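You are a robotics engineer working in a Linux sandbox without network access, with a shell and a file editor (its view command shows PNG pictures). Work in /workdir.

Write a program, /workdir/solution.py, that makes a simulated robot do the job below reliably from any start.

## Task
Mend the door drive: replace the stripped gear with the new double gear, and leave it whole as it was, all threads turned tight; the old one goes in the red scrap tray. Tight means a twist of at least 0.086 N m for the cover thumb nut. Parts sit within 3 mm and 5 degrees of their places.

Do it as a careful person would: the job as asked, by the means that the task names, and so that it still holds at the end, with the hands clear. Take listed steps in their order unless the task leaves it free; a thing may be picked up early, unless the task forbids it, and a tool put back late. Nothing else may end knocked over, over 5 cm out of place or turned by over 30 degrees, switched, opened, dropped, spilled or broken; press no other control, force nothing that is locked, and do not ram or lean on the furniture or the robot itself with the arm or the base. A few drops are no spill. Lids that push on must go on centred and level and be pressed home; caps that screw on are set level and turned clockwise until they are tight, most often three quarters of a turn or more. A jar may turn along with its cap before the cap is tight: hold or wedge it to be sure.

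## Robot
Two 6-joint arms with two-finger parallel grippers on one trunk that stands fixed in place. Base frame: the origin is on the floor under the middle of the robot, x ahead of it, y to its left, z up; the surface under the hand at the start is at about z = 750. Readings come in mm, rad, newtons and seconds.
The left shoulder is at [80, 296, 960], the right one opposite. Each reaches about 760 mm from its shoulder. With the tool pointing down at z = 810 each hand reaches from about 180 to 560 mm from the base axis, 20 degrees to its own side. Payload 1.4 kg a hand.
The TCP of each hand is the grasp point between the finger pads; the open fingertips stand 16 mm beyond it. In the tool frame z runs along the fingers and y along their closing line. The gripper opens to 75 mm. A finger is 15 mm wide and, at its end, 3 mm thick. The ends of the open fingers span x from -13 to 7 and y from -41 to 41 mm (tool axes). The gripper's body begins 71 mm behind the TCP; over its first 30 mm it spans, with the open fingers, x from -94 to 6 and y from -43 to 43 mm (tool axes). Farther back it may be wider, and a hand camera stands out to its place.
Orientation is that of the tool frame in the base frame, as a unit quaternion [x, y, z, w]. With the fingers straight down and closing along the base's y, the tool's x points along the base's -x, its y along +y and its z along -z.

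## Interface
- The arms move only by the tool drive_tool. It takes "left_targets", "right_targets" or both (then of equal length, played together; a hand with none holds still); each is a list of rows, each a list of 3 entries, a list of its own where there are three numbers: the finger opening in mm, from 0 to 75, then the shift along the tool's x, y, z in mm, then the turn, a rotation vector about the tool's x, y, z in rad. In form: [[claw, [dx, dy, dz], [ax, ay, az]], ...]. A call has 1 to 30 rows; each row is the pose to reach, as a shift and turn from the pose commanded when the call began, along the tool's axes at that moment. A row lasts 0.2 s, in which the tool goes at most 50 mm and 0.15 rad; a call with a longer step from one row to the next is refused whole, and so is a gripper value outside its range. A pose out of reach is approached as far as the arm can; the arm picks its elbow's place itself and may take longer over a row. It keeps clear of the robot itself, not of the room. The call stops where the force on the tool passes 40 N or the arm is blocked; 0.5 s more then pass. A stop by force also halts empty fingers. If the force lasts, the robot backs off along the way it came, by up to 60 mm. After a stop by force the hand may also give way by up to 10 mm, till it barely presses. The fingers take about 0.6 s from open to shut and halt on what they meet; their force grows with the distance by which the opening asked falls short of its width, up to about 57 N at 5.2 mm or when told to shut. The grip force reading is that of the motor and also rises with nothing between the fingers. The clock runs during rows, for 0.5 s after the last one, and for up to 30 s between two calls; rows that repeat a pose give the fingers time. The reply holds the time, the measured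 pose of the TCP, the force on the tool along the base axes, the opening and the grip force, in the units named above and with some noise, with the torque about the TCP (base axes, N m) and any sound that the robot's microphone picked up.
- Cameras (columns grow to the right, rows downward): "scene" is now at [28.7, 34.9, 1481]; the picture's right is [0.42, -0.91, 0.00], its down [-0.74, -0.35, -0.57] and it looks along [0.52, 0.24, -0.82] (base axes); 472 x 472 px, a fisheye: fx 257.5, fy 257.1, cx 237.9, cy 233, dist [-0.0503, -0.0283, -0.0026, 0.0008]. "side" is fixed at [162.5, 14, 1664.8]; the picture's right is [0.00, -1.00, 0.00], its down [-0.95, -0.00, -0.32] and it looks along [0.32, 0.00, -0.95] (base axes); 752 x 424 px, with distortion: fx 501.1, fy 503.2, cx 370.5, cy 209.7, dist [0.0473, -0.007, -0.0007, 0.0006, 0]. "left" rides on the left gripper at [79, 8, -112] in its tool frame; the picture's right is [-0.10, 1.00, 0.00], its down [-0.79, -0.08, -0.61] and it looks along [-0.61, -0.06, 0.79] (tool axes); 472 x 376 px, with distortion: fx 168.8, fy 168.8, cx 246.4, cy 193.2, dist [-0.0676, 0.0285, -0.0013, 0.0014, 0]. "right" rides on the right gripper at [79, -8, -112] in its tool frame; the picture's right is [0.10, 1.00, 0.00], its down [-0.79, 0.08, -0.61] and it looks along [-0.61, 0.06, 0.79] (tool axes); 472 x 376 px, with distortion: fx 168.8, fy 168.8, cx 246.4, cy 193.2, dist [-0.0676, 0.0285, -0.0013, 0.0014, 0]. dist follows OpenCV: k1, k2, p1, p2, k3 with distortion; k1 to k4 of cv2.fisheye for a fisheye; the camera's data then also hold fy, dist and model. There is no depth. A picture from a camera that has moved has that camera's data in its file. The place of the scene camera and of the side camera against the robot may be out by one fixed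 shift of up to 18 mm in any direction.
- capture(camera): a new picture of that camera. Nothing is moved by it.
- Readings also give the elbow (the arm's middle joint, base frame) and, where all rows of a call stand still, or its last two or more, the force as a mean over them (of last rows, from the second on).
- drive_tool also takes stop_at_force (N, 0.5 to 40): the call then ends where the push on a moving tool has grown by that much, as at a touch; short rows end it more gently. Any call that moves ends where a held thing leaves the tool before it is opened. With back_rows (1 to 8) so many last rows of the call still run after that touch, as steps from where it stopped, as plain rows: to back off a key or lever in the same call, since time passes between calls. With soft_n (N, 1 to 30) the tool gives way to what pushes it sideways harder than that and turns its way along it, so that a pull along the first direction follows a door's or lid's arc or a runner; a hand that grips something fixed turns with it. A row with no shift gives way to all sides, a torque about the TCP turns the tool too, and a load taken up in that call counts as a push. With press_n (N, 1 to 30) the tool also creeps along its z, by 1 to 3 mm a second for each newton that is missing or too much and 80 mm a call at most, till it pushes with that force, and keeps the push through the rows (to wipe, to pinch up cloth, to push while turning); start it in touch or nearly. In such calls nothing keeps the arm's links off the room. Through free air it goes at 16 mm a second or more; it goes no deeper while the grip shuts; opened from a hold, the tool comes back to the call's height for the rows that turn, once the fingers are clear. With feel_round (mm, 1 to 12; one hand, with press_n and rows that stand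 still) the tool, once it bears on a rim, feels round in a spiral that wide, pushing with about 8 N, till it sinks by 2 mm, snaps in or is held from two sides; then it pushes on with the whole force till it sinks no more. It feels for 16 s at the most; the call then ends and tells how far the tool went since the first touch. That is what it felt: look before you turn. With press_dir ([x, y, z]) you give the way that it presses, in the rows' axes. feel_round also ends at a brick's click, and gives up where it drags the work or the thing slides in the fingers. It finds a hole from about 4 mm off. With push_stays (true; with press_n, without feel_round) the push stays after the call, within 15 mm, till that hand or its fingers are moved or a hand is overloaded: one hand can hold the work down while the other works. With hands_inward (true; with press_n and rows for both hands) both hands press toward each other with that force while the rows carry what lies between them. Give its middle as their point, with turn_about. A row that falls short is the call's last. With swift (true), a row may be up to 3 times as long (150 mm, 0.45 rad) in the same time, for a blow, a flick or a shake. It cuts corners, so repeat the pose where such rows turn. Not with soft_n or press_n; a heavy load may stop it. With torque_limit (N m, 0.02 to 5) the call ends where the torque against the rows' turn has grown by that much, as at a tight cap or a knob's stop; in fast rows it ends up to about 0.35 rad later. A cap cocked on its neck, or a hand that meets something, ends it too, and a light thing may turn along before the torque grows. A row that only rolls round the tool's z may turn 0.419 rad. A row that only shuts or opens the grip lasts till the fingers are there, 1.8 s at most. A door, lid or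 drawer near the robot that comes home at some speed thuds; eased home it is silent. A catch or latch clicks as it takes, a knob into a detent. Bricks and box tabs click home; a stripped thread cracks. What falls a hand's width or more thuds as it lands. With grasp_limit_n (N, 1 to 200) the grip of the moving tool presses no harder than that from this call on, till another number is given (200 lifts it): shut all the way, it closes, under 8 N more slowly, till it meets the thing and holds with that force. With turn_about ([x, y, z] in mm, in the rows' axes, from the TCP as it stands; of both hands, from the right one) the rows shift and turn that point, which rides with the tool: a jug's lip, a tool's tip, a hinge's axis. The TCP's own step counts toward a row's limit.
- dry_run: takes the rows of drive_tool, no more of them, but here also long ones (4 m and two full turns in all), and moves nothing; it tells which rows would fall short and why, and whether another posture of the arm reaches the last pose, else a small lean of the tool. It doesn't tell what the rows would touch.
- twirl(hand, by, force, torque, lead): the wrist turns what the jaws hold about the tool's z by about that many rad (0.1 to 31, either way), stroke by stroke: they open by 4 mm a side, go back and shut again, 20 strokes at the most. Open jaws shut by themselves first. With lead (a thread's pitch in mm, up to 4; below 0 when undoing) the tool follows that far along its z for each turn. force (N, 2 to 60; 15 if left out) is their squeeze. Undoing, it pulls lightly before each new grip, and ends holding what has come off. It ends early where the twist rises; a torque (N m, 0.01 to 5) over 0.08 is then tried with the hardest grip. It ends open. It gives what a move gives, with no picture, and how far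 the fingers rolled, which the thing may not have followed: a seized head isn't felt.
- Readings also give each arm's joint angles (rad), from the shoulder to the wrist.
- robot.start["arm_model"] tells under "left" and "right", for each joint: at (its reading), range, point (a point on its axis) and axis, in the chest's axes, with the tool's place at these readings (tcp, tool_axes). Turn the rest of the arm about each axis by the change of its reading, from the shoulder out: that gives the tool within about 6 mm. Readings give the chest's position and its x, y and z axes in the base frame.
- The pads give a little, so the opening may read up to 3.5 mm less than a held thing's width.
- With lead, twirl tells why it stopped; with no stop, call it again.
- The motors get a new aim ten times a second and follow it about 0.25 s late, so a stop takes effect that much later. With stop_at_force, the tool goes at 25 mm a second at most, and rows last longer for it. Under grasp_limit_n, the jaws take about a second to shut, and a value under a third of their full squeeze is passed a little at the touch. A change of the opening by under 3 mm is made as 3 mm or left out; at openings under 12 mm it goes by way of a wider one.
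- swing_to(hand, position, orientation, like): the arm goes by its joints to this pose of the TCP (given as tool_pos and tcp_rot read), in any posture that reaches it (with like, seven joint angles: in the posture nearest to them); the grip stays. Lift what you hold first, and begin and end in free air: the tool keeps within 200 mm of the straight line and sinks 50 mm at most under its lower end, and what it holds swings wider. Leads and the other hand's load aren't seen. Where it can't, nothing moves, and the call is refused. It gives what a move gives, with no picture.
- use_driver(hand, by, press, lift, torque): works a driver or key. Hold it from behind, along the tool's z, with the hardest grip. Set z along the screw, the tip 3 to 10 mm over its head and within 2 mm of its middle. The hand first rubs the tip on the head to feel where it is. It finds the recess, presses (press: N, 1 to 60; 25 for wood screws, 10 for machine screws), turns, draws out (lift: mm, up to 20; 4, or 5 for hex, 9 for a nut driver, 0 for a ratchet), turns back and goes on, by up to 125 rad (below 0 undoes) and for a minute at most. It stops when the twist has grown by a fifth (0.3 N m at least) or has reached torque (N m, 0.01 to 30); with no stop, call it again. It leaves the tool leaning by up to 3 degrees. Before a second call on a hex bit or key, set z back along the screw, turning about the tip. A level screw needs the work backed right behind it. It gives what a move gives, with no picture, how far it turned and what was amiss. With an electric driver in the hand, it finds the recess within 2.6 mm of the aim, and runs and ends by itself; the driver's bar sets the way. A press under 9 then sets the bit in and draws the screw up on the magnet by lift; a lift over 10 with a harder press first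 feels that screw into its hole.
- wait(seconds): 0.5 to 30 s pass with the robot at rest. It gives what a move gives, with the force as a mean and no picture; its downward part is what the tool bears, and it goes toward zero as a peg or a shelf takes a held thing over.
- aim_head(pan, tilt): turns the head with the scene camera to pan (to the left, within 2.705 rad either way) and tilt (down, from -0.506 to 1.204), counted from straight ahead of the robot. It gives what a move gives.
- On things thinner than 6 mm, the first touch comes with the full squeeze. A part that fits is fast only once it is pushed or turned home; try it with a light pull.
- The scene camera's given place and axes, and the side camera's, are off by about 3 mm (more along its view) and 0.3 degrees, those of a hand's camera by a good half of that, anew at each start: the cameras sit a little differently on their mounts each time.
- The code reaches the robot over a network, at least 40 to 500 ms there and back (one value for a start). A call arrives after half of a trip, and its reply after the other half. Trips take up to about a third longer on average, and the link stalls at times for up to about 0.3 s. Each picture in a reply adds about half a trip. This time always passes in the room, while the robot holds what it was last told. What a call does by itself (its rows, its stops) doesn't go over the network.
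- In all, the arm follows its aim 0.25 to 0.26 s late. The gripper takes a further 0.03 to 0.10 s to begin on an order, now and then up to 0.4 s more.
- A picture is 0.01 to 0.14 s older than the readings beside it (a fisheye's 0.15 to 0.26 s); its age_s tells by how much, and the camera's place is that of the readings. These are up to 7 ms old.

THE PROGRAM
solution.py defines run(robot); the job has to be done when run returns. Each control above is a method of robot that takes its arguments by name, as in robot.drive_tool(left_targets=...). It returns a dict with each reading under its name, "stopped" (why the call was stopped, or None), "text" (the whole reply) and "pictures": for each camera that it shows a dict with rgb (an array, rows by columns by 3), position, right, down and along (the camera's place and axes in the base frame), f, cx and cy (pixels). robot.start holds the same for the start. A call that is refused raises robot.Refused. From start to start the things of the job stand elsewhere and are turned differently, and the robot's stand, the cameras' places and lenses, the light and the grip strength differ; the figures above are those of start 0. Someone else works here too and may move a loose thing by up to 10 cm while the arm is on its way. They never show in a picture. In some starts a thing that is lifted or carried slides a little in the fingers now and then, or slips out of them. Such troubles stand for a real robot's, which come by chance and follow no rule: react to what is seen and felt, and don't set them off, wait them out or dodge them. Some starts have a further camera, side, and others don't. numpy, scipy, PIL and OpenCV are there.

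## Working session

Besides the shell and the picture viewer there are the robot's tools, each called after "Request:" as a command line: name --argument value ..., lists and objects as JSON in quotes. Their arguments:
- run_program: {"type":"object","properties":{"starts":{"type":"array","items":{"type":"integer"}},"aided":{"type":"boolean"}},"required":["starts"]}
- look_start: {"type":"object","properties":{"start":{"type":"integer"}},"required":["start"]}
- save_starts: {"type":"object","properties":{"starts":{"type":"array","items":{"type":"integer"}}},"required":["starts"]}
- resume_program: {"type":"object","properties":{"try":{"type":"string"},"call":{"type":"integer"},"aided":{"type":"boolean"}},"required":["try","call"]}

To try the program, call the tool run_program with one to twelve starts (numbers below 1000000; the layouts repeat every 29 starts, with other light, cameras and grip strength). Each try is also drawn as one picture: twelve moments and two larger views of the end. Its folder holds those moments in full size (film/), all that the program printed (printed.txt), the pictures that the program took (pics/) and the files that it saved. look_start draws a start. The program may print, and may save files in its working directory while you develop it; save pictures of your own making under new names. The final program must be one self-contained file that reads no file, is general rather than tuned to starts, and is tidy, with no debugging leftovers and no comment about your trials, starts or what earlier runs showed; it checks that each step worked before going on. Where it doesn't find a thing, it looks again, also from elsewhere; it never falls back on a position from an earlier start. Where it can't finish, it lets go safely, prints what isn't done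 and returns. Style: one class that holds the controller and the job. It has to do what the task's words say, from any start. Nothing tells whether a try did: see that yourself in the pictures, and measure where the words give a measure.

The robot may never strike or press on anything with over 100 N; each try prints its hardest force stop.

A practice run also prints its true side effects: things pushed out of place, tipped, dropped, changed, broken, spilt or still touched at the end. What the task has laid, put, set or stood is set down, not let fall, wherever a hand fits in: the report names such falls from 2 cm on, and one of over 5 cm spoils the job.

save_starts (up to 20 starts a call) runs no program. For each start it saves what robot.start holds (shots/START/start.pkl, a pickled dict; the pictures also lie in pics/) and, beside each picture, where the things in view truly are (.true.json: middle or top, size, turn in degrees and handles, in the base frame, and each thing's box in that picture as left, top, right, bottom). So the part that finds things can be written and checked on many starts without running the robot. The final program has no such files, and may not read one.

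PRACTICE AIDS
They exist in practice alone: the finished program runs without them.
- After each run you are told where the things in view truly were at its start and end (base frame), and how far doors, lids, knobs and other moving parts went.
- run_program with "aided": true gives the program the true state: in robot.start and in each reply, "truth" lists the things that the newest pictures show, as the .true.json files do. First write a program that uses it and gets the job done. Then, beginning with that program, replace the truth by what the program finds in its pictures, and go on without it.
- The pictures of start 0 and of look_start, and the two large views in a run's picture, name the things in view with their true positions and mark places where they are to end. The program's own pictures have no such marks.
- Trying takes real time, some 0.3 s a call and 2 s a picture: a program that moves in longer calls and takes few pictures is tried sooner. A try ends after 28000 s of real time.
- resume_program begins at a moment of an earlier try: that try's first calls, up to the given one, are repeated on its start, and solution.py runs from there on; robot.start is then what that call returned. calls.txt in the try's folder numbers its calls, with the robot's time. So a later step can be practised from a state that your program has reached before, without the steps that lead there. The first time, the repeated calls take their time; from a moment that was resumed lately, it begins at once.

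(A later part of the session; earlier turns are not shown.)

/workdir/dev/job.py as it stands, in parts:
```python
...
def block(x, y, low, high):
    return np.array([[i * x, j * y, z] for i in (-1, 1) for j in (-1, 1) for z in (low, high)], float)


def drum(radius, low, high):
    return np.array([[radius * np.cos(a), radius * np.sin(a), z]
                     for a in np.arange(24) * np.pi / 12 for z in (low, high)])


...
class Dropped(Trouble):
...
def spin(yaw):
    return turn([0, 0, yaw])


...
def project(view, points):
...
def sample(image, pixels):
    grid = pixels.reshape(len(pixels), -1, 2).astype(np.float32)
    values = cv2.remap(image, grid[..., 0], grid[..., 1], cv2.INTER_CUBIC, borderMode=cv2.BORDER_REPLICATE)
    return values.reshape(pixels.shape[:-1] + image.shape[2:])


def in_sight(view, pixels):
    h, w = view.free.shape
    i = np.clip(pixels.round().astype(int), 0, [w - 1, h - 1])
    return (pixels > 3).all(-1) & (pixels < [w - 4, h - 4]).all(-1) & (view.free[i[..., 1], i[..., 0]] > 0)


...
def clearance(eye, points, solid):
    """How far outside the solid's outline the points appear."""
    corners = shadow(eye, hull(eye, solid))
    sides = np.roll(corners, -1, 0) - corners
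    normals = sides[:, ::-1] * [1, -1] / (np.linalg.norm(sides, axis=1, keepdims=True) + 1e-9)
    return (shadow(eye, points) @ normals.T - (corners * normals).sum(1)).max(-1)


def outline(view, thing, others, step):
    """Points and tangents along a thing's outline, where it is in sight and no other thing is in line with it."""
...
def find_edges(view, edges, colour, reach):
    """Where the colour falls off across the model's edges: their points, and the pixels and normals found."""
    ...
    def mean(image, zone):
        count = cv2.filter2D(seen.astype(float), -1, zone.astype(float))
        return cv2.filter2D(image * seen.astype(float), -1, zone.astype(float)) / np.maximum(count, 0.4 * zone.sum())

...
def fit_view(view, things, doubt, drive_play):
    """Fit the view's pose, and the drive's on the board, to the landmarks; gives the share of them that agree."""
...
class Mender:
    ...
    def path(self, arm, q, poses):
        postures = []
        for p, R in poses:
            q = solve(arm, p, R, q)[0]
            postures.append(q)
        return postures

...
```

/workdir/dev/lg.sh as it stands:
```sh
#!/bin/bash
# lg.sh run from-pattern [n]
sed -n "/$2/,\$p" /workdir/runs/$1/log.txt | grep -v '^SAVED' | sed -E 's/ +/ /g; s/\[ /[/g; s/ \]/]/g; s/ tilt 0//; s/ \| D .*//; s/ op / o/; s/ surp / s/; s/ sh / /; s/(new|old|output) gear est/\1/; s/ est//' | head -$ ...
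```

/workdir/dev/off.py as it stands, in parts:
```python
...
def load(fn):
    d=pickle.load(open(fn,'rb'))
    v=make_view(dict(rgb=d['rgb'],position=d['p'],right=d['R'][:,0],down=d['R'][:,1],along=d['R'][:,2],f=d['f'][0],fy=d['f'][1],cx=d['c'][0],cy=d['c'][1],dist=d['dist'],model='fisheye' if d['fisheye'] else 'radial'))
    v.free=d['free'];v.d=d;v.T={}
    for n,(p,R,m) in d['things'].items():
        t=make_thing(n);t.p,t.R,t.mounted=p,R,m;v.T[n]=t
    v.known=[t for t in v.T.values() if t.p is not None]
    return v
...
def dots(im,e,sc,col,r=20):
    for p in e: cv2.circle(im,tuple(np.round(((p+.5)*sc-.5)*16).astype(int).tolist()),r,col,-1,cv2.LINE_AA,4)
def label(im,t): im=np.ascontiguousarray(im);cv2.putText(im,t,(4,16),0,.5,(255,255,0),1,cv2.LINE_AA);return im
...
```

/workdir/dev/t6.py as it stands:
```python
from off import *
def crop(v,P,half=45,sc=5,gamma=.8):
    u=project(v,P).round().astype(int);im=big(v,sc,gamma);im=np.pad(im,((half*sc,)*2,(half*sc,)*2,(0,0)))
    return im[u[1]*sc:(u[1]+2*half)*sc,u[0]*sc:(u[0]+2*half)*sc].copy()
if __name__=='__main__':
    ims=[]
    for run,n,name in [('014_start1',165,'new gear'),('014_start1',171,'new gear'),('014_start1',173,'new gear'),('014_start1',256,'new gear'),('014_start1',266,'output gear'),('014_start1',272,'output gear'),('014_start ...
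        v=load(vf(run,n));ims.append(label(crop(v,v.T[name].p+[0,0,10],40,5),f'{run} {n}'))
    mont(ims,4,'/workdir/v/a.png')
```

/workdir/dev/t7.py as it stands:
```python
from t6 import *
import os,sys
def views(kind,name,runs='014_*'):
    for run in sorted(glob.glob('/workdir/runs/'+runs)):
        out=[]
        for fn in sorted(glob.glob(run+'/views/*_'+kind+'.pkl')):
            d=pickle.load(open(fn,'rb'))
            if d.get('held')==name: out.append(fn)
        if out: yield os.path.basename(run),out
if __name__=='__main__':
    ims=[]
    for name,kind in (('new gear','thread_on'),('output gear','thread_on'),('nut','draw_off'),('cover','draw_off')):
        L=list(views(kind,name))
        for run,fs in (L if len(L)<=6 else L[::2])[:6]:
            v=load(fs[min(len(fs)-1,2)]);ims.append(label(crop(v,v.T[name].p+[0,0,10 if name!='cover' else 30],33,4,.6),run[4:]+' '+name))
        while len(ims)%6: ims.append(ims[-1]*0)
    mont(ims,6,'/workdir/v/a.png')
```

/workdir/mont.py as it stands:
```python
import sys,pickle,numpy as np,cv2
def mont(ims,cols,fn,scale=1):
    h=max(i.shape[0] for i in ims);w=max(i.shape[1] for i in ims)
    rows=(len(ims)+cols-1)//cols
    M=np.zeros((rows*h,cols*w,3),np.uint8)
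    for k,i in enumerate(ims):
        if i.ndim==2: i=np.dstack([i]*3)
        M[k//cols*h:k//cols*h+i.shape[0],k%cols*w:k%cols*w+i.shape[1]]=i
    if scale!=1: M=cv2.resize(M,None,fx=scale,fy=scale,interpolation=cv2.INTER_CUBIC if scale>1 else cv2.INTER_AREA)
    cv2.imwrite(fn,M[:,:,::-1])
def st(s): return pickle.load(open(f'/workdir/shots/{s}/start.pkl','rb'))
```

View /workdir/v/a.png

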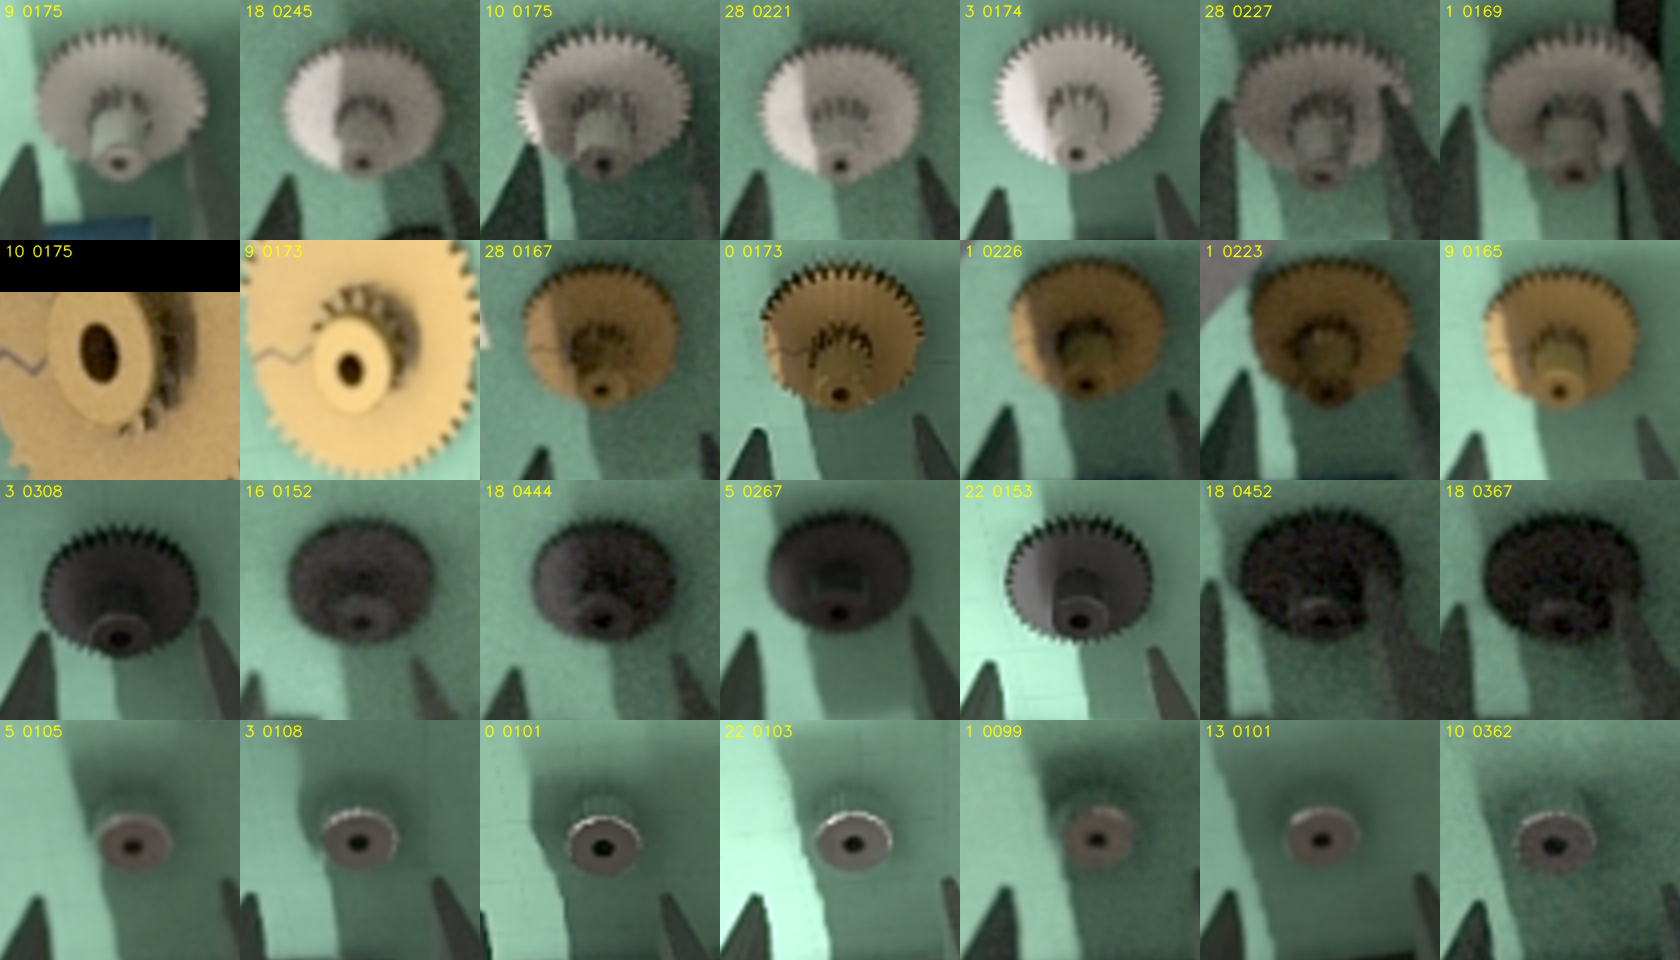

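```bash
cd /workdir/dev; cat > t11.py <<'E'
from t6 import *
import os,sys
D=pickle.load(open('ds.pkl','rb'))
def dot(v,P,r=4):
    u=project(v,P);g=cv2.GaussianBlur(v.rgb.mean(-1),(0,0),1.0);x,y=u.round().astype(int)
    d=(cv2.GaussianBlur(g,(0,0),2.5)-g)[y-r:y+r+1,x-r:x+r+1]
    j,i=np.unravel_index(d.argmax(),d.shape);c=np.array([x-r+i,y-r+j],float)
    o=np.stack(np.meshgrid(*[np.arange(-3,3.1,.5)]*2),-1);o=o[np.linalg.norm(o,axis=-1)<3.1]
    for _ in range(4):
        val=sample(v.rgb.mean(-1),(c+o)[None])[0];wt=np.maximum(0,(val.min()+np.percentile(val,85))/2-val);c=c+wt@o/wt.sum()
    return c
def ring(v,P,r,lo,hi,hub):
    t=SimpleNamespace(shape=[drum(r,lo,hi)],p=P,R=np.eye(3));o=[SimpleNamespace(shape=[hub],p=P,R=np.eye(3))] if hub is not None else []
    e=outline(v,t,o,1.5);return e[clearance(v.p,e[:,0],THINGS["board"]["shape"][0]) < -3]
def fitring(v,P,r,lo,hi,hub):
    x=np.zeros(3)
    for reach,scale in((10,3),(5,1.5),(2,.6),(2,.5)):
        E=ring(v,P+x,r,lo,hi,hub);pts,e,n=find_edges(v,E,'plain',reach)
        if len(pts)<8: return None,0,0
        loc=pts-P-x
        x,res=fit(lambda x:((project(v,loc+P+x)-e)*n).sum(1),x,[1e-2]*3,[1e-3,1e-3,1e-3 if reach<10 else 1],scale)
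    return P+x,(abs(res)<1).sum()/len(E),np.median(abs(res))
MOD={'new gear':(19,4.9,5,drum(5,5,25),25),'old gear':(19,4.9,5,drum(5,5,25),25),'output gear':(17,0,5,drum(5,5,18),18),'nut':(8.5,12.9,13,None,13)}
if __name__=='__main__':
  for name in MOD:
    r,lo,hi,hub,H=MOD[name];R=[]
    for fn,kind,n,P,yaw,dist in D:
        if n!=name or kind not in('close_in','lay_aside') or not 140<dist<215: continue
        v=load(fn);u=project(v,P+[0,0,8])
        if not in_sight(v,u[None])[0] or abs(u[0]-246)>40: continue
        Q,sh,md=fitring(v,P,r,lo,hi,hub)
        if Q is None: R.append([np.nan]*7);continue
        c=dot(v,Q+[0,0,H])-project(v,Q+[0,0,H])
        R.append([*(Q-P),sh,md,*c])
    R=np.array(R);print(name,len(R),'nan',np.isnan(R[:,0]).sum());print(np.nanpercentile(R,[3,16,50,84,97],axis=0))
E
python t11.py
```

```text
new gear 75 nan 0
[[-23.69 -10.78  12.43   0.78   0.14  -2.23  -2.84]
 [-19.49   0.29  14.18   0.85   0.21  -1.22  -1.98]
 [-17.1    1.32  16.7    0.96   0.28  -0.56  -1.23]
 [-14.06   3.3   19.01   1.     0.4   -0.14  -0.94]
 [-12.59   5.04  21.33   1.     0.5    1.02   0.5 ]]
old gear 18 nan 0
[[-15.65  -0.1    7.79   0.78   0.26  -0.97  -0.96]
 [-14.58   0.59  11.93   0.83   0.28  -0.71  -0.82]
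 [-13.7    1.54  13.08   0.86   0.34  -0.53  -0.65]
 [ -8.49   2.48  14.26   0.89   0.39  -0.32  -0.35]
 [ -1.67   3.35  14.79   0.95   0.5   -0.1   -0.12]]
output gear 56 nan 0
[[-10.96  -1.18   5.5    0.76   0.17  -0.79  -1.67]
 [ -9.88   0.26   6.76   0.85   0.25  -0.51  -1.37]
 [ -8.2    0.76   9.97   0.94   0.31  -0.33  -1.17]
 [ -7.32   1.41  12.     1.     0.38   0.13  -0.93]
 [ -6.02   1.65  13.08   1.     0.44   0.72  -0.49]]
nut 13 nan 0
[[-14.23  -0.88   4.3    0.95   0.09  -0.48   0.27]
 [-10.48  -0.42   4.76   0.97   0.11  -0.38   0.33]
 [ -7.86   1.27   5.13   1.     0.2   -0.15   0.47]
 [ -6.86   4.08   6.73   1.     0.25   0.07   0.52]
 [ -6.43   5.74  10.08   1.     0.3    0.33   0.58]]
```

```bash
cd /workdir/dev; cat > t12.py <<'E'
from t11 import *
V={}
for name in MOD:
    V[name]=[]
    for fn,kind,n,P,yaw,dist in D:
        if n!=name or kind not in('close_in','lay_aside') or not 140<dist<215: continue
        v=load(fn);u=project(v,P+[0,0,8])
        if not in_sight(v,u[None])[0] or abs(u[0]-246)>40: continue
        V[name].append((v,P,fn))
for name,mods in {'new gear':[(21.5,4.9,5),(21,3,5),(20.7,0,5)],'old gear':[(21,3,5)],'output gear':[(18.4,0,5),(18.8,3,5),(19,4.9,5)],'nut':[(8.9,12.9,13)]}.items():
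  for r,lo,hi in mods:
    hub,H=MOD[name][3:];R=[]
    for v,P,fn in V[name]:
        Q,sh,md=fitring(v,P,r,lo,hi,hub)
        c=dot(v,Q+[0,0,H])-project(v,Q+[0,0,H])
        R.append([*(Q-P),sh,md,*c])
    R=np.array(R);print(name,r,lo,hi);print(np.nanpercentile(R,[5,25,50,75,95],axis=0))
E
python t12.py
```

```text
new gear 21.5 4.9 5
[[-11.42  -1.55  -1.93   0.79   0.17  -1.8   -0.45]
 [ -6.51  -0.12   0.01   0.88   0.23  -0.78   0.42]
 [ -5.07   0.32   0.92   0.96   0.28  -0.5    0.68]
 [ -3.17   1.77   3.25   1.     0.36  -0.15   0.96]
 [ -1.22   4.6    8.29   1.     0.47   0.47   1.5 ]]
new gear 21 3 5
[[-9.03 -1.28  0.03  0.84  0.11 -1.28 -0.77]
 [-6.4  -0.12  1.6   0.93  0.15 -0.75 -0.14]
 [-5.03  0.34  2.16  0.98  0.2  -0.51  0.04]
 [-3.61  1.79  4.09  1.    0.26 -0.15  0.24]
 [-1.86  3.72  6.72  1.    0.37  0.62  0.68]]
new gear 20.7 0 5
[[-5.57 -0.63 -1.26  0.83  0.13 -1.06 -1.12]
 [-4.38 -0.14  0.7   0.94  0.19 -0.67 -0.8 ]
 [-2.57  0.25  1.46  0.99  0.23 -0.41 -0.67]
 [-1.56  1.68  2.19  1.    0.29 -0.08 -0.45]
 [-0.17  2.77  4.28  1.    0.38  1.22  0.07]]
old gear 21 3 5
[[-4.75 -0.71 -4.58  0.84  0.17 -0.99 -0.22]
 [-3.38 -0.03 -2.46  0.87  0.19 -0.73  0.16]
 [-2.42  0.42 -1.83  0.89  0.25 -0.56  0.31]
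 [-1.5   1.01 -1.36  0.93  0.3  -0.45  0.42]
 [ 0.29  2.3   0.05  0.98  0.41 -0.34  0.58]]
output gear 18.4 0 5
[[-2.78 -0.58 -2.85  0.79  0.18 -0.61 -0.59]
 [-1.71  0.18 -1.4   0.88  0.26 -0.42 -0.37]
 [-0.77  0.5   0.31  0.95  0.31 -0.3  -0.24]
 [ 0.05  0.84  1.21  0.99  0.35 -0.02 -0.11]
 [ 1.19  1.17  2.07  1.    0.4   0.46  0.22]]
output gear 18.8 3 5
[[-5.54 -0.47 -2.56  0.84  0.1  -0.67  0.12]
 [-3.84  0.3   0.16  0.93  0.13 -0.45  0.35]
 [-2.67  0.64  1.19  0.98  0.17 -0.31  0.48]
 [-1.24  0.97  1.85  1.    0.25 -0.11  0.59]
 [-0.41  1.33  2.73  1.    0.35  0.28  0.92]]
output gear 19 4.9 5
[[-8.44 -0.43 -2.01  0.84  0.13 -0.75  0.48]
 [-5.58  0.36  0.99  0.93  0.16 -0.46  0.77]
 [-4.05  0.8   2.12  0.98  0.21 -0.3   0.93]
 [-2.33  1.1   3.09  1.    0.27 -0.12  1.05]
 [-1.31  1.47  4.97  1.    0.42  0.29  1.36]]
nut 8.9 12.9 13
[[-9.43 -0.9  -1.21  0.97  0.1  -0.45  0.28]
 [-5.71 -0.08 -0.59  0.98  0.12 -0.34  0.41]
 [-3.46  1.02 -0.09  1.    0.2  -0.15  0.47]
 [-2.83  3.38  0.92  1.    0.24  0.02  0.5 ]
 [-2.19  5.06  3.79  1.    0.29  0.32  0.56]]
```

```bash
cd /workdir/dev; cat > t13.py <<'E'
from t7 import *
# first set_down view of parts taken off the drive: refit with different priors
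R={}
for name in ('nut','cover','output gear','old gear'):
    for r,fs in views('set_down',name):
        if r=='014_start18' and name=='nut': continue
        v=load(fs[0]);d=v.d;D=v.T['drive'];t=v.T[name]
        P=d['truth'][name][0]-d['truth']['drive'][0]*[1,1,0]+d['things']['drive'][0]
        def err(p,Rc):
            tool=Rc@d['eye'][1].T;return p-tool@d['eye'][0]+tool@d['hold'][0]-P
        row=[err(*d['prior']),err(v.p,v.R)];Dp,DR=D.p,D.R;sh=[]
        for doubt in (1,.5):
            v.p,v.R=d['prior'];D.p,D.R=Dp,DR
            sh.append(fit_view(v,v.known,doubt,.4));row.append(err(v.p,v.R))
        print(r[9:],name,*[x.round(0) for x in row],np.round(sh[0],2));R.setdefault(name,[]).append(row)
for k,x in R.items(): print(k,'mean',np.mean(x,0).round(1).tolist(),'rms',np.sqrt((np.array(x)**2).mean(0)).round(1).tolist())
E
python t13.py | sed -E 's/ +/ /g; s/\[ /[/g; s/ \]/]/g'
```

```text
0 nut [3. 2. -1.] [-3. -1. 0.] [0. 3. -1.] [3. 2. -1.] [0.96 1.]
1 nut [2. 3. 1.] [-1. 5. -1.] [-1. 3. -0.] [1. 3. -0.] [0.8 1.]
10 nut [5. -4. 3.] [-2. 4. -1.] [2. -1. 1.] [5. -1. 1.] [0.89 1.]
13 nut [15. -1. 4.] [7. 14. -7.] [15. 0. 1.] [16. 0. 1.] [0.79 1.]
16 nut [1. -11. -2.] [-4. -1. 0.] [-1. -3. 1.] [2. -3. 1.] [0.97 1.]
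22 nut [1. -5. -1.] [-1. 2. -1.] [-2. -1. 1.] [1. -2. 1.] [0.95 1.]
28 nut [-0. 1. -1.] [0. 2. -1.] [-0. 1. 0.] [-0. 1. 0.] [0.97 1.]
3 nut [-1. -5. -1.] [-2. -2. 2.] [-2. -1. 2.] [-2. -1. 2.] [0.96 0.84]
5 nut [24. 4. 5.] [21. 2. -0.] [25. 1. -0.] [25. 1. -0.] [0.81 1.]
9 nut [2. -0. 0.] [1. 7. -3.] [-1. 1. 0.] [3. 1. 0.] [0.95 1.]
0 cover [-1. 2. 1.] [-0. -1. -4.] [-0. -1. -3.] [-0. -0. -3.] [0.71 0.61]
1 cover [-1. -4. 0.] [-1. -2. -4.] [0. -1. -5.] [0. -1. -5.] [0.7 0.47]
10 cover [2. 6. -4.] [2. -1. -6.] [2. -1. -5.] [2. 0. -3.] [0.67 0.52]
13 cover [3. -6. 1.] [-1. -1. -4.] [-1. -1. -5.] [-0. -1. -5.] [0.77 0.59]
16 cover [7. 6. -1.] [-8. -1. 7.] [13. -3. 0.] [5. 1. -2.] [0.44 0.42]
18 cover [-1. 4. -1.] [1. -1. -7.] [0. -1. -5.] [0. 0. -3.] [0.58 0.48]
22 cover [8. 4. -0.] [-2. -2. -4.] [-1. -0. -3.] [6. 1. -3.] [0.75 0.68]
28 cover [-1. -2. 1.] [-0. -2. -4.] [1. -1. -4.] [1. -1. -4.] [0.68 0.44]
3 cover [9. 2. 3.] [-2. -3. -3.] [3. -2. -4.] [4. -1. -3.] [0.61 0.46]
5 cover [2. -7. 1.] [-1. -2. -4.] [-0. -1. -4.] [-0. -1. -3.] [0.68 0.46]
9 cover [3. 1. 1.] [2. -2. -5.] [2. -1. -4.] [2. -1. -3.] [0.72 0.63]
0 output gear [-4. -2. -3.] [1. -7. 1.] [1. -1. -1.] [1. -1. -1.] [0.79 1.]
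1 output gear [-3. 7. -1.] [-3. 2. 1.] [-3. 3. -0.] [-2. 4. -2.] [0.86 0.86]
10 output gear [-8. 3. -2.] [-3. 2. 0.] [-3. 2. -0.] [-5. 2. -1.] [0.89 0.72]
13 output gear [4. 14. -4.] [12. 9. -11.] [4. 10. -13.] [3. 10. -13.] [0.69 1.]
16 output gear [-1. -2. -0.] [-2. -1. 2.] [-2. -1. 2.] [-2. -1. 2.] [0.93 0.89]
18 output gear [-3. -4. 2.] [-3. 0. 1.] [-3. 0. 2.] [-4. -0. 2.] [0.97 0.94]
22 output gear [-4. 1. -2.] [-2. 1. -0.] [-2. 1. -1.] [-2. 1. -1.] [0.95 0.94]
28 output gear [-0. 2. 3.] [0. 0. 3.] [0. 1. 3.] [0. 1. 2.] [0.88 1.]
3 output gear [-5. -1. 2.] [-4. 1. 1.] [-5. 0. 1.] [-5. 0. 2.] [0.64 1.]
5 output gear [15. -3. -0.] [-4. 0. -2.] [-2. 1. -2.] [14. 1. -2.] [0.92 0.81]
9 output gear [-3. 4. -4.] [-1. 0. 1.] [-0. 1. -1.] [0. 2. -3.] [0.93 0.87]
0 old gear [-3. -1. -1.] [-2. -1. -1.] [-2. -1. -1.] [-2. -1. -1.] [0.91 0.84]
1 old gear [1. 4. -5.] [-10. 0. 1.] [-2. 1. -1.] [1. 4. -2.] [0.73 0.78]
10 old gear [-3. 3. -2.] [-1. 1. -2.] [-1. 1. -2.] [-2. 2. -2.] [0.82 0.75]
13 old gear [-4. 1. 0.] [-2. 1. -2.] [-2. 1. -2.] [-3. 2. -1.] [0.86 0.78]
16 old gear [1. 2. 1.] [3. -0. -5.] [3. 2. -2.] [3. 3. -2.] [0.76 0.65]
18 old gear [-5. -3. -2.] [-1. -1. -1.] [-1. -1. -2.] [-2. -2. -2.] [0.81 0.78]
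22 old gear [3. 2. 0.] [-2. -1. -1.] [-2. -0. -0.] [-2. 1. 1.] [0.87 0.8]
28 old gear [1. 4. 0.] [-5. -5. 3.] [-3. -0. 1.] [1. 3. 0.] [0.61 0.76]
3 old gear [0. -5. -5.] [-1. 0. -3.] [-1. -0. -3.] [-0. -2. -5.] [0.87 0.79]
5 old gear [8. -6. 3.] [2. 1. -3.] [2. 1. -4.] [2. 0. -4.] [0.88 0.79]
9 old gear [1. 9. -5.] [-1. 1. -2.] [-1. 2. -1.] [3. 7. 2.] [0.83 0.73]
nut mean [[5.2, -1.6, 0.7], [1.5, 3.3, -1.2], [3.7, 0.3, 0.5], [5.4, 0.2, 0.5]] rms [[9.4, 4.9, 2.4], [7.1, 5.4, 2.6], [9.4, 1.8, 0.8], [9.7, 1.8, 0.9]]
cover mean [[2.8, 0.5, 0.2], [-1.0, -1.7, -3.5], [1.7, -1.2, -3.9], [1.8, -0.2, -3.4]] rms [[4.5, 4.5, 1.5], [2.8, 1.9, 5.1], [4.0, 1.4, 4.2], [2.9, 0.8, 3.5]]
output gear mean [[-1.3, 1.6, -0.8], [-0.8, 0.6, -0.3], [-1.4, 1.5, -0.9], [-0.1, 1.7, -1.3]] rms [[6.1, 5.4, 2.5], [4.5, 3.6, 3.5], [2.6, 3.3, 4.2], [5.1, 3.5, 4.3]]
old gear mean [[0.0, 1.0, -1.3], [-1.7, -0.2, -1.4], [-0.8, 0.5, -1.5], [-0.0, 1.6, -1.3]] rms [[3.5, 4.4, 2.8], [3.7, 1.8, 2.5], [1.8, 1.2, 1.9], [2.0, 3.0, 2.3]]
```

```bash
cd /workdir; for s in 5 13; do dev/lg.sh 014_start$s '== take off the nut' 200 200 | sed -n '1,/take off the cover/p' | (head -8; echo ...; tail -12); done
```

```text
===== take off the nut
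6 12s overlook G [-54.9 56.6 129.7] h -0.04 s[7.1 26.2 -2.5] 0.90 0.86 o74.9 | nut [2.7 29.8 67.] -0.1 true [0. 29.7 66.5] 0
8 15s close_in G [8.5 29.5 105.7] h -0.01 s[6.1 1.3 3.5] 0.99 1.00 o37.9 | nut [2.7 29.7 67.] -0.1 true [0. 29.7 66.5] 0
10 17s close_in G [-1.1 27.2 84.6] h 0.00 s[-3. -3.3 -0.3] 0.95 0.97 o37.9 | nut [2.6 29.6 67.] -0.1 true [0. 29.7 66.5] 0
12 18s close_in G [5.2 28.9 80.2] h -0.01 s[0.2 0.2 1.2] 0.95 0.97 o37.9 | nut [2.6 29.5 67.] -0.1 true [0. 29.7 66.5] 0
14 19s close_in G [2.6 28.8 74.7] h -0.00 s[0.1 -0.2 0.3] 0.99 1.00 o37.9 | nut [2.6 29.4 67.] -0.0 true [0. 29.7 66.5] 0
16 22s swing_back G [2.6 27.3 77.4] h 1.08 s[0.2 -1.5 -0.5] 0.89 0.90 o37.9 | nut [2.6 29.9 67.] 0.0 true [0. 29.7 66.5] 0
18 24s swing_back G [4.2 29.4 80.3] h 2.15 s[1.4 2. 2.7] 0.86 0.96 o37.9 | nut [2.6 30.5 67.] -0.2 true [0. 29.7 66.5] 0
...
89 198s grasp G [0.1 27.9 81.] h -1.65 s[0. 0. 0.2] 0.90 0.93 o16.6 | nut [0.1 27.9 71.4] -0.1 true [0. 29.7 71.5] 160
 turn -1.64>2.16 got 2.16 tw -0.034 lag [2. 12.9 -2.5 16.5 -8. 3.7] o16.6 rise 4.8
94 208s draw_off G [-8.2 22.4 92.3] h 2.15 s[-3.7 -5.1 -0.3] 0.80 1.00 o16.6 | nut [-8.3 22.4 82.6] 123.2 true [-6.4 26.2 81.5] 16 tilt 3
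 spot True tray [204.4 64.8 -0.] 2.1 true [205.1 62.2 0.] 0
 spot True new [-204.7 46.8 0.] 0.0 true [-198.7 44.5 -0.5] -78
98 217s set_down G [-147. 19.5 23.8] h -0.00 s[-4.1 -2.8 -5.] 0.87 1.00 o16.6 | nut [-147. 19.4 14.1] -0.3 true [-167.6 19.1 14.5] -108 tilt 1
100 218s set_down G [-150.2 21.9 17.9] h 0.00 s[-7.6 2. 1.4] 0.92 1.00 o16.6 | nut [-150.3 21.9 8.2] 0.2 true [-161.9 21.9 8.5] -107 tilt 1
102 220s set_down G [-154.3 22.7 9.3] h -0.00 s[-12.2 1.4 0.6] 0.95 1.00 o16.6 | nut [-154.4 22.6 -0.4] -0.0 true [-150.6 21.9 0.5] -108 tilt 1
105 224s lay_aside G [-150.4 24.2 38.8] h -0.01 s[-1.6 -0.9 -2.7] 0.97 1.00 o37.7 | nut [-154.4 22.6 0.] -0.0 true [-149.9 22.6 -0.5] -108
 spot True nut [-144. 23.5 0.] -0.0 true [-149.9 22.6 -0.5] -108
 nut [-149.9 22.6 -0.5] -108 0 | cover [0. 29.7 33.] 0 0 | output gear [nan nan nan] nan nan | old gear [nan nan nan] nan nan | new gear [-198.7 44.5 -0.5] -78 0 | drive [0. 29.7 0.] 0 0 | tray [205.1
===== take off the cover
===== take off the nut
6 13s overlook G [-51.2 52.3 129.3] h -0.01 s[8.4 22.9 -4.3] 0.88 0.88 o75.1 | nut [2.2 29.7 67.] -0.3 true [-0.7 30.4 66.5] 0
8 16s close_in G [11.6 30.3 106.3] h -0.00 s[5.6 0.6 4.1] 0.99 0.98 o38.1 | nut [2.2 29.7 67.] -0.1 true [-0.7 30.4 66.5] 0
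10 18s close_in G [-2.5 28. 85.6] h -0.00 s[-3.8 -0.3 -0.1] 0.99 1.00 o38.1 | nut [2.2 29.6 67.] -0.1 true [-0.7 30.4 66.5] 0
12 20s close_in G [3.1 28.6 79.] h -0.00 s[1.2 -2.2 1.4] 0.99 0.99 o38.1 | nut [2.2 29.5 67.] -0.0 true [-0.7 30.4 66.5] 0
14 22s swing_back G [2.4 27.8 76.8] h 1.02 s[0.6 -2.3 0.4] 0.89 0.94 o38.1 | nut [2.2 29.9 67.] 0.0 true [-0.7 30.4 66.5] 0
16 26s swing_back G [2.2 33.4 79.3] h 2.05 s[0.4 3.7 2.9] 0.99 0.99 o38.1 | nut [2.2 30.1 67.] -0.0 true [-0.7 30.4 66.5] 0
18 33s swing_back G [-0.1 29.1 79.8] h -1.75 s[-2.5 0.1 2.6] 0.83 0.79 o38.1 | nut [2. 28.7 67.] 0.0 true [-0.7 30.4 66.5] 0
...
.90 o16.6 | nut [0.3 27.9 71.4] 0.0 true [-0.7 30.4 71.5] 153
 turn -1.75>2.05 got 2.05 tw -0.035 lag [3.7 14.1 -3.7 5.6 -5.6 8.5] o16.6 rise 4.8
90 216s draw_off G [-2. 23.8 94.8] h 2.04 s[-2.2 -3.9 -1.2] 0.92 1.00 o16.6 | nut [-2.6 25. 85.2] 117.1 true [-2.1 29. 84.5] 10 tilt 1
 spot True tray [204.6 64. -0.] 1.5 true [204.4 61.5 0.] 0
 spot True new [-110.4 103.1 0.] 0.0 true [-108.2 103.9 -0.5] 90
94 225s set_down G [-153.4 39.4 16.7] h 0.00 s[-9. 16.8 -11.9] 0.80 1.00 o16.6 | nut [-152.2 38.5 7.1] 0.1 true [-159.8 26.9 14.5] -107 tilt 1
96 228s set_down G [-153. 26. 20.7] h 0.00 s[-8.1 4.1 3.5] 0.83 1.00 o16.6 | nut [-151.7 26. 11.1] 0.2 true [-154.1 14.1 14.5] -107 tilt 5
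98 230s set_down G [-141.8 21.9 7.9] h -0.00 s[0.6 -0.1 3.2] 0.91 1.00 o16.6 | nut [-140.6 22. -1.7] -0.0 true [-142.1 10.6 1.5] -108 tilt 5
101 234s lay_aside G [-144.1 7.3 40.8] h -0.00 s[-2.9 -16.1 1.6] 0.93 0.95 o37.7 | nut [-140.6 22. 0.] -0.0 true [-142.1 10.6 -0.5] -107
 spot True nut [-137.3 9.1 0.] -0.0 true [-142.1 10.6 -0.5] -107
 nut [-142.1 10.6 -0.5] -107 0 | cover [0. 29.7 33.] 0 0 | output gear [nan nan nan] nan nan | old gear [nan nan nan] nan nan | new gear [-108.2 103.9 -0.5] 90 0 | drive [-0.7 30.4 0.] 0 0 | tray [204
===== take off the cover
```

```bash
cd /workdir/dev; cat > t14.py <<'E'
from off import *
import os
for s in (5,13,0):
    print('start',s)
    for fn in sorted(glob.glob(f'/workdir/runs/014_start{s}/views/*')):
        d=pickle.load(open(fn,'rb'));k=os.path.basename(fn)[5:-4]
        if 'q' in d and (int(os.path.basename(fn)[:4])<22 or 88<int(os.path.basename(fn)[:4])<112): print(os.path.basename(fn)[:4],k[:8],d['q'].round(2),(d['bend']*1e3).round())
E
python t14.py
```

```text
start 5
0006 overlook [ 0.49  0.67  1.23  1.04  1.51 -0.29] [ -42.  113. -183.  108.    1.  -83.]
0008 close_in [ 0.57  0.91  0.9   1.09  1.51 -0.17] [ -41.  184. -332.  190.    3.  -82.]
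0010 close_in [ 0.57  0.87  1.06  0.98  1.52 -0.17] [ -36.  132. -226.  135.    4.  -82.]
0012 close_in [ 0.57  0.89  1.04  0.96  1.51 -0.17] [ -35.  134. -237.  143.    8.  -82.]
0014 close_in [ 0.56  0.89  1.06  0.95  1.51 -0.17] [ -34.  129. -227.  137.    9.  -81.]
0016 swing_ba [0.56 0.9  1.04 1.02 1.71 0.88] [ -28.  131. -227.  130.   23.  -77.]
0018 swing_ba [0.55 0.98 0.88 1.32 1.75 1.97] [ -33.  198. -369.  207.   26.  -78.]
0020 swing_ba [ 0.58  0.95  0.93  1.29  1.38 -1.82] [ -48.  198. -360.  217.   -2.  -86.]
0089 grasp [ 0.58  0.96  0.91  1.3   1.37 -1.81] [ -45.  168. -305.  187.    5.  -88.]
0094 draw_off [0.55 0.94 0.89 1.36 1.75 1.98] [ -22.  116. -208.  118.   36.  -72.]
0098 set_down [ 0.49  0.4   2.13  0.38  1.49 -0.25] [ -41.  120. -181.   96.   -3.  -84.]
0100 set_down [ 0.49  0.44  2.1   0.38  1.5  -0.25] [ -52.   96. -147.   89.   -4.  -91.]
0102 set_down [ 0.5   0.48  2.07  0.36  1.5  -0.24] [ -71.   59.  -88.   70.  -14. -108.]
0105 lay_asid [ 0.49  0.4   2.05  0.44  1.5  -0.25] [ -67.   76.  -99.   68.  -19. -106.]
0107 close_in [ 0.56  0.85  1.05  1.    1.5  -0.18] [ -35.  102. -175.  107.   16.  -80.]
0109 close_in [ 0.56  0.91  1.09  0.92  1.5  -0.17] [ -36.  107. -189.  120.   15.  -82.]
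0111 close_in [ 0.56  0.92  1.1   0.88  1.5  -0.17] [ -35.  101. -180.  116.   12.  -81.]
start 13
0006 overlook [ 0.62  0.64  1.28  1.01  1.53 -0.16] [ -46.  140. -219.  149.  -11.  -55.]
0008 close_in [ 0.68  0.83  1.04  0.98  1.54 -0.09] [ -45.  190. -328.  212.  -10.  -55.]
0010 close_in [ 0.68  0.79  1.19  0.88  1.55 -0.09] [ -46.  152. -251.  174.  -10.  -55.]
0012 close_in [ 0.68  0.81  1.18  0.86  1.55 -0.09] [ -41.  154. -262.  181.   -9.  -54.]
0014 swing_ba [0.67 0.82 1.17 0.94 1.74 0.91] [ -36.  141. -235.  153.    1.  -53.]
0016 swing_ba [0.66 0.91 1.01 1.24 1.77 1.95] [ -42.  159. -283.  173.    5.  -52.]
0018 swing_ba [ 0.7   0.87  1.07  1.19  1.39 -1.84] [ -48.  170. -295.  203.   -3.  -55.]
0020 grip_nut [ 0.69  0.89  1.05  1.19  1.38 -1.84] [ -42.  175. -305.  205.    3.  -54.]
0090 draw_off [0.67 0.9  0.96 1.3  1.77 1.95] [ -32.  131. -224.  140.   14.  -44.]
0094 set_down [ 0.63  0.37  2.16  0.34  1.54 -0.13] [-137.  155. -188.  130. -116. -133.]
0096 set_down [ 0.73  0.36  2.17  0.31  1.64 -0.06] [-153.  113. -137.  102. -119. -140.]
0098 set_down [ 0.75  0.44  2.12  0.29  1.65 -0.05] [-149.  100. -133.  107. -116. -138.]
0101 lay_asid [ 0.74  0.36  2.09  0.41  1.64 -0.05] [-56.  76. -90.  78.  -6. -74.]
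0103 close_in [ 0.68  0.79  1.15  0.93  1.55 -0.09] [ -30.  139. -233.  163.    9.  -45.]
0105 close_in [ 0.67  0.83  1.23  0.81  1.54 -0.1 ] [ -35.  128. -220.  160.    4.  -50.]
0107 close_in [ 0.67  0.85  1.24  0.79  1.54 -0.1 ] [ -40.  127. -220.  163.    4.  -51.]
0109 close_in [ 0.68  0.85  1.23  0.78  1.54 -0.09] [ -42.  133. -224.  165.   -1.  -53.]
0111 grasp [ 0.68  0.85  1.23  0.77  1.53 -0.09] [ -39.  133. -223.  162.   -1.  -53.]
start 0
0006 overlook [ 0.5   0.43  1.6   0.92  1.51 -0.28] [  3. -41.  50. -28.   6. -27.]
0008 close_in [ 0.54  0.71  1.31  0.94  1.51 -0.22] [  3. -40.  61. -39.   7. -27.]
0010 close_in [ 0.53  0.72  1.33  0.9   1.51 -0.22] [  7. -39.  60. -38.  10. -27.]
0012 close_in [ 0.53  0.73  1.36  0.87  1.51 -0.22] [  9. -40.  62. -41.   9. -27.]
0014 swing_ba [0.52 0.75 1.32 0.94 1.71 0.83] [ 22. -34.  52. -31.  16. -15.]
0016 swing_ba [0.5  0.79 1.26 1.17 1.75 1.9 ] [ 21. -25.  37. -24.  13. -10.]
0018 swing_ba [ 0.55  0.79  1.25  1.18  1.38 -1.87] [ -4. -15.  23. -21.  -3. -32.]
0020 grip_nut [ 0.55  0.76  1.29  1.15  1.38 -1.86] [ -2. -18.  30. -24.   1. -33.]
0090 draw_off [0.51 0.75 1.25 1.24 1.76 1.91] [ 39. -48.  80. -52.  34.   6.]
0094 set_down [ 0.44  0.36  2.19  0.42  1.49 -0.31] [ 18. -64.  76. -40.  26. -19.]
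0096 set_down [ 0.43  0.43  2.16  0.39  1.48 -0.31] [ 17. -63.  81. -47.  27. -20.]
0098 set_down [ 0.43  0.44  2.16  0.37  1.47 -0.32] [ 13. -70.  91. -49.  25. -24.]
0101 lay_asid [ 0.43  0.35  2.13  0.5   1.45 -0.31] [  7. -53.  64. -33.  12. -26.]
0103 close_in [ 0.53  0.7   1.32  0.94  1.51 -0.21] [ 15. -55.  82. -48.  24. -20.]
0105 close_in [ 0.53  0.76  1.38  0.83  1.5  -0.22] [ 15. -53.  83. -52.  21. -22.]
0107 close_in [ 0.52  0.77  1.4   0.79  1.5  -0.22] [ 15. -51.  80. -50.  21. -22.]
0109 grasp [ 0.52  0.78  1.4   0.79  1.49 -0.23] [ 13. -50.  81. -51.  19. -22.]
0111 draw_off [ 0.53  0.71  1.3   0.96  1.5  -0.22] [ 10. -53.  83. -49.  17. -22.]
```

```bash
cd /workdir/dev; cat > t15.py <<'E'
from t11 import *
def fitbox(v,P,yaw,hx,hy,lo,hi):
    x=np.zeros(4);t=SimpleNamespace(shape=[block(hx,hy,lo,hi)],p=P,R=spin(yaw))
    for reach,scale in((10,3),(5,1.5),(2,.6),(2,.5)):
        E=outline(v,t,[],3);pts,e,n=find_edges(v,E,'blue',reach)
        if len(pts)<8: return None,0,0,None
        loc=(pts-t.p)@t.R
        def res(x):
            t.p,t.R=P+x[:3],spin(yaw+x[3]);return ((project(v,loc@t.R.T+t.p)-e)*n).sum(1)
        x,r=fit(res,x,[1e-2]*3+[1e-4],[1e-3,1e-3,1e-3 if reach<10 else 1,1],scale)
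    return t,(abs(r)<1).sum()/len(E),np.median(abs(r)),(E,e,r)
if __name__=='__main__':
    L=[e for e in D if e[2]=='cover' and e[1] in('close_in','lay_aside','overlook') and abs(load(e[0]).p[1]-e[3][1])<25 and e[5]<290 and e[5]>120]
    print(len(L));ims=[];R=[]
    for i,(fn,kind,n,P,yaw,dist) in enumerate(L):
        v=load(fn);t,sh,md,X=fitbox(v,P,np.radians(yaw),68,27,33.9,34)
        if t is None: continue
        try: c=dot(v,t.p+[0,0,34])-project(v,t.p+[0,0,34])
        except: continue
        print(fn[18:27],fn.split('/')[-1][:10],int(dist),(t.p-P).round(1),'%.2f %.2f'%(sh,md),c.round(1))
        if i%4==0 and len(ims)<8:
            im=big(v,3,.8);E,e,r=X;dots(im,project(v,E[:,0]),3,(255,0,0),14);dots(im,e,3,(255,255,0),14);ims.append(label(im[150:850,520:970].copy(),fn[18:27]+fn.split('/')[-1][:4]))
    mont(ims,4,'/workdir/v/a.png')
E
python t15.py
```

```text
87
start0/vi 0121_lay_a 177 [ 0.2 -2.2 -4.3] 0.88 0.19 [ 0.3 -0. ]
start0/vi 0125_overl 256 [ 1.3 -1.5 -3. ] 0.92 0.06 [-0.1  0.2]
start1/vi 0119_lay_a 178 [-0.2 -1.5 -6.2] 0.98 0.30 [0.  0.6]
start1/vi 0123_overl 260 [-0.7 -0.2 -3. ] 0.95 0.11 [-0.3  0.4]
start1/vi 0221_close 275 [-0.   0.1  0. ] 0.73 0.18 [-0.5 -1.8]
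start1/vi 0226_close 280 [ 0.  -0.3 -0. ] 0.56 0.16 [-0.6 -2. ]
start1/vi 0299_close 193 [-0.5  0.5 -3.5] 0.99 0.22 [0.  0.3]
start1/vi 0301_close 171 [-0.4 -1.3 -6.1] 0.90 0.38 [-0.4  0.9]
start1/vi 0304_close 192 [-0.3 -0.8 -5.7] 1.00 0.26 [-0.3  0.8]
start1/vi 0306_close 174 [-0.4 -1.5 -6. ] 0.89 0.33 [-0.6  0.6]
start1/vi 0309_close 194 [-0.5 -0.  -3.8] 0.99 0.32 [0.  0.4]
start1/vi 0311_close 172 [-0.7 -1.3 -5.1] 0.92 0.24 [-0.5  0.4]
start1/vi 0314_close 193 [-0.7  0.5 -3.1] 0.99 0.23 [-0.6  0.3]
start1/vi 0316_close 170 [-0.4 -1.4 -5.5] 0.93 0.29 [-0.1  0.4]
start1/vi 0319_close 191 [-0.3 -1.2 -5.8] 0.99 0.25 [-0.1  0.9]
start10/v 0124_lay_a 174 [ 0.1 -2.5 -6.2] 0.87 0.21 [-0.   0.4]
start10/v 0129_overl 248 [ 1.2 -1.7 -5.7] 0.95 0.11 [-0.2  0. ]
start10/v 0173_close 275 [-0.  -0.3 -0. ] 0.47 0.05 [-0.1 -0.9]
start10/v 0290_close 183 [ 1.8 -2.  -3.7] 0.86 0.12 [-0.4 -1. ]
start10/v 0292_close 165 [ 1.9 -1.2 -2.5] 0.86 0.13 [-1.4 -0.6]
start10/v 0294_close 158 [ 3.1 -2.2 -3.3] 0.79 0.09 [-0.9 -0.7]
start10/v 0333_lay_a 172 [-0.  -4.8  0.1] 0.85 0.16 [0.2 0.3]
start10/v 0335_close 192 [ 0.2 -2.4  3.2] 0.95 0.16 [-0.3 -0. ]
start10/v 0337_close 163 [ 0.7 -4.3  0.6] 0.86 0.15 [ 0.7 -0.3]
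start10/v 0339_close 158 [ 1.6 -4.3  0.3] 0.76 0.17 [-0.3 -0.9]
start13/v 0123_lay_a 179 [-0.2 -2.4 -3.4] 0.88 0.18 [-0.4 -0.2]
start13/v 0164_lay_a 276 [ 0. -0. -0.] 0.71 0.08 [-0.4 -2.1]
start16/v 0130_lay_a 176 [-2.7 -2.8 -4.6] 0.78 0.25 [0.3 1.5]
start18/v 0146_lay_a 180 [-1.2 -2.2 -3.1] 0.86 0.33 [-0.4  0.7]
start18/v 0511_close 192 [-0.2  0.3 -3.1] 0.85 0.26 [-0.2 -0. ]
start18/v 0513_close 167 [-1.5 -2.2 -5. ] 0.76 0.24 [-0.2  0.8]
start18/v 0516_close 191 [-0.2  0.1 -3.1] 0.89 0.24 [-0.1  0.3]
start18/v 0518_close 170 [-0.3 -2.  -5.2] 0.82 0.27 [-0.6  0.5]
start18/v 0521_close 192 [-0.3  0.2 -3. ] 0.87 0.28 [-0.3  0.4]
start18/v 0523_close 168 [-0.4 -2.1 -5.2] 0.85 0.24 [-0.5  0.2]
start18/v 0526_close 191 [-0.2  0.2 -2.8] 0.90 0.23 [-0.3  0.1]
start18/v 0528_close 170 [-1.  -2.1 -5. ] 0.83 0.23 [-0.6  0.4]
start18/v 0531_close 192 [-0.3  0.2 -2.6] 0.86 0.25 [-0.2 -0. ]
start18/v 0533_close 170 [-0.6 -2.1 -4.9] 0.83 0.27 [-0.6  0.4]
start22/v 0126_lay_a 181 [-0.4 -3.2 -5.7] 0.91 0.28 [-0.6  0.3]
start22/v 0130_overl 263 [-0.7 -1.2 -1.6] 0.88 0.10 [-0.   0.4]
start22/v 0173_lay_a 282 [ 0.  -0.7 -0. ] 0.57 0.20 [-0.4 -1.4]
start28/v 0122_lay_a 183 [-0.2 -2.6 -1.6] 0.86 0.28 [-0.2  0.7]
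start28/v 0277_close 185 [-0.7 -1.5 -6.1] 0.89 0.26 [-0.3  0.5]
start28/v 0281_overl 252 [ 3.2 -1.5 -6.7] 0.94 0.13 [-0.1  0.3]
start28/v 0284_close 186 [-2.  -1.8 -6.7] 0.98 0.22 [-0.3  0.2]
start28/v 0288_overl 255 [ 2.5 -1.7 -6.2] 0.95 0.13 [-0.   0.4]
start28/v 0290_close 183 [ 0.1 -2.  -6.3] 0.97 0.28 [-0.5  0.3]
start28/v 0294_overl 262 [-0.6 -0.3 -2.4] 0.95 0.11 [0.  0.2]
start28/v 0296_close 187 [-0.3 -1.7 -5.1] 0.98 0.23 [0.1 0.5]
start28/v 0298_close 162 [ 1.8 -3.2 -6.7] 0.85 0.21 [0.  0.4]
start28/v 0301_close 186 [ 4.8 -1.7 -5.3] 0.95 0.23 [-0.1  0.6]
start3/vi 0128_lay_a 177 [-0.9 -2.3 -5.4] 0.86 0.21 [-0.2  0.2]
start3/vi 0132_overl 264 [-0.9 -0.5 -1.7] 0.96 0.09 [-0.2  0.3]
start3/vi 0172_lay_a 270 [-0.   0.1 -0. ] 0.57 0.03 [-0.8 -2. ]
start5/vi 0125_lay_a 177 [ 0.7 -2.5 -5.4] 0.84 0.26 [-0.3  0.5]
start5/vi 0129_overl 262 [ 0.2 -0.  -0.6] 0.96 0.15 [-0.2  0.3]
start5/vi 0303_close 186 [-2.5 -2.7 -8.9] 0.85 0.24 [-0.4  0.8]
start5/vi 0307_overl 257 [-0.4 -1.2 -5.4] 0.96 0.11 [-0.4  0.2]
start5/vi 0309_close 187 [ 0.1 -2.2 -6.9] 0.88 0.23 [-0.4  0.9]
start5/vi 0313_overl 260 [-0.7  0.2 -2.3] 0.94 0.12 [-0.   0.4]
start5/vi 0315_close 186 [-0.5 -2.  -5.9] 0.99 0.23 [-0.2  0.7]
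start5/vi 0319_overl 257 [ 1.  -1.2 -4.5] 0.94 0.11 [-0.4  0.3]
start5/vi 0321_close 185 [ 0.3 -3.2 -7.7] 0.84 0.23 [-0.4  1.1]
start5/vi 0325_overl 263 [-0.7  0.4 -0.9] 0.95 0.13 [-0.2  0.4]
start5/vi 0327_close 185 [-0.2 -2.3 -5.5] 0.98 0.21 [-0.2  0.7]
start5/vi 0329_close 167 [-1.1 -2.3 -4.7] 0.98 0.30 [0.2 0.4]
start9/vi 0121_lay_a 176 [ 0.4 -2.3 -5.1] 0.98 0.28 [-0.2  0.5]
start9/vi 0125_overl 264 [-0.5 -1.5 -4. ] 0.93 0.12 [-0.4  0.6]
start9/vi 0342_close 187 [ 1.1 -1.5 -4.7] 0.97 0.22 [-0.2  0.6]
start9/vi 0344_close 166 [ 1.  -1.6 -4.4] 0.98 0.27 [0.  0.6]
start9/vi 0347_close 184 [ 1.  -1.4 -4.3] 0.97 0.19 [-0.3  0.3]
start9/vi 0349_close 166 [ 1.  -1.5 -4. ] 0.98 0.28 [-0.2  0.3]
start9/vi 0352_close 184 [ 0.9 -1.3 -3.9] 0.97 0.18 [-0.3  0.5]
start9/vi 0354_close 165 [ 0.9 -1.6 -3.6] 0.98 0.25 [-0.1 -0.1]
start9/vi 0356_close 153 [ 1.1 -2.  -3.5] 0.88 0.16 [-0.6  0. ]
start9/vi 0359_close 183 [ 0.7 -1.4 -3.5] 0.97 0.18 [0.1 0.3]
start9/vi 0361_close 165 [ 0.7 -1.8 -3.2] 0.99 0.22 [-0.4  0.2]
start9/vi 0363_close 156 [ 0.9 -2.2 -3.3] 0.89 0.17 [0.6 0. ]
start9/vi 0366_close 183 [ 0.5 -1.5 -3.1] 0.96 0.19 [-0.3  0.4]
start9/vi 0368_close 169 [ 0.6 -1.5 -2.9] 0.98 0.27 [0.  0.1]
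start9/vi 0370_close 155 [ 1.1 -2.1 -2.9] 0.81 0.15 [-0.3 -0. ]
```

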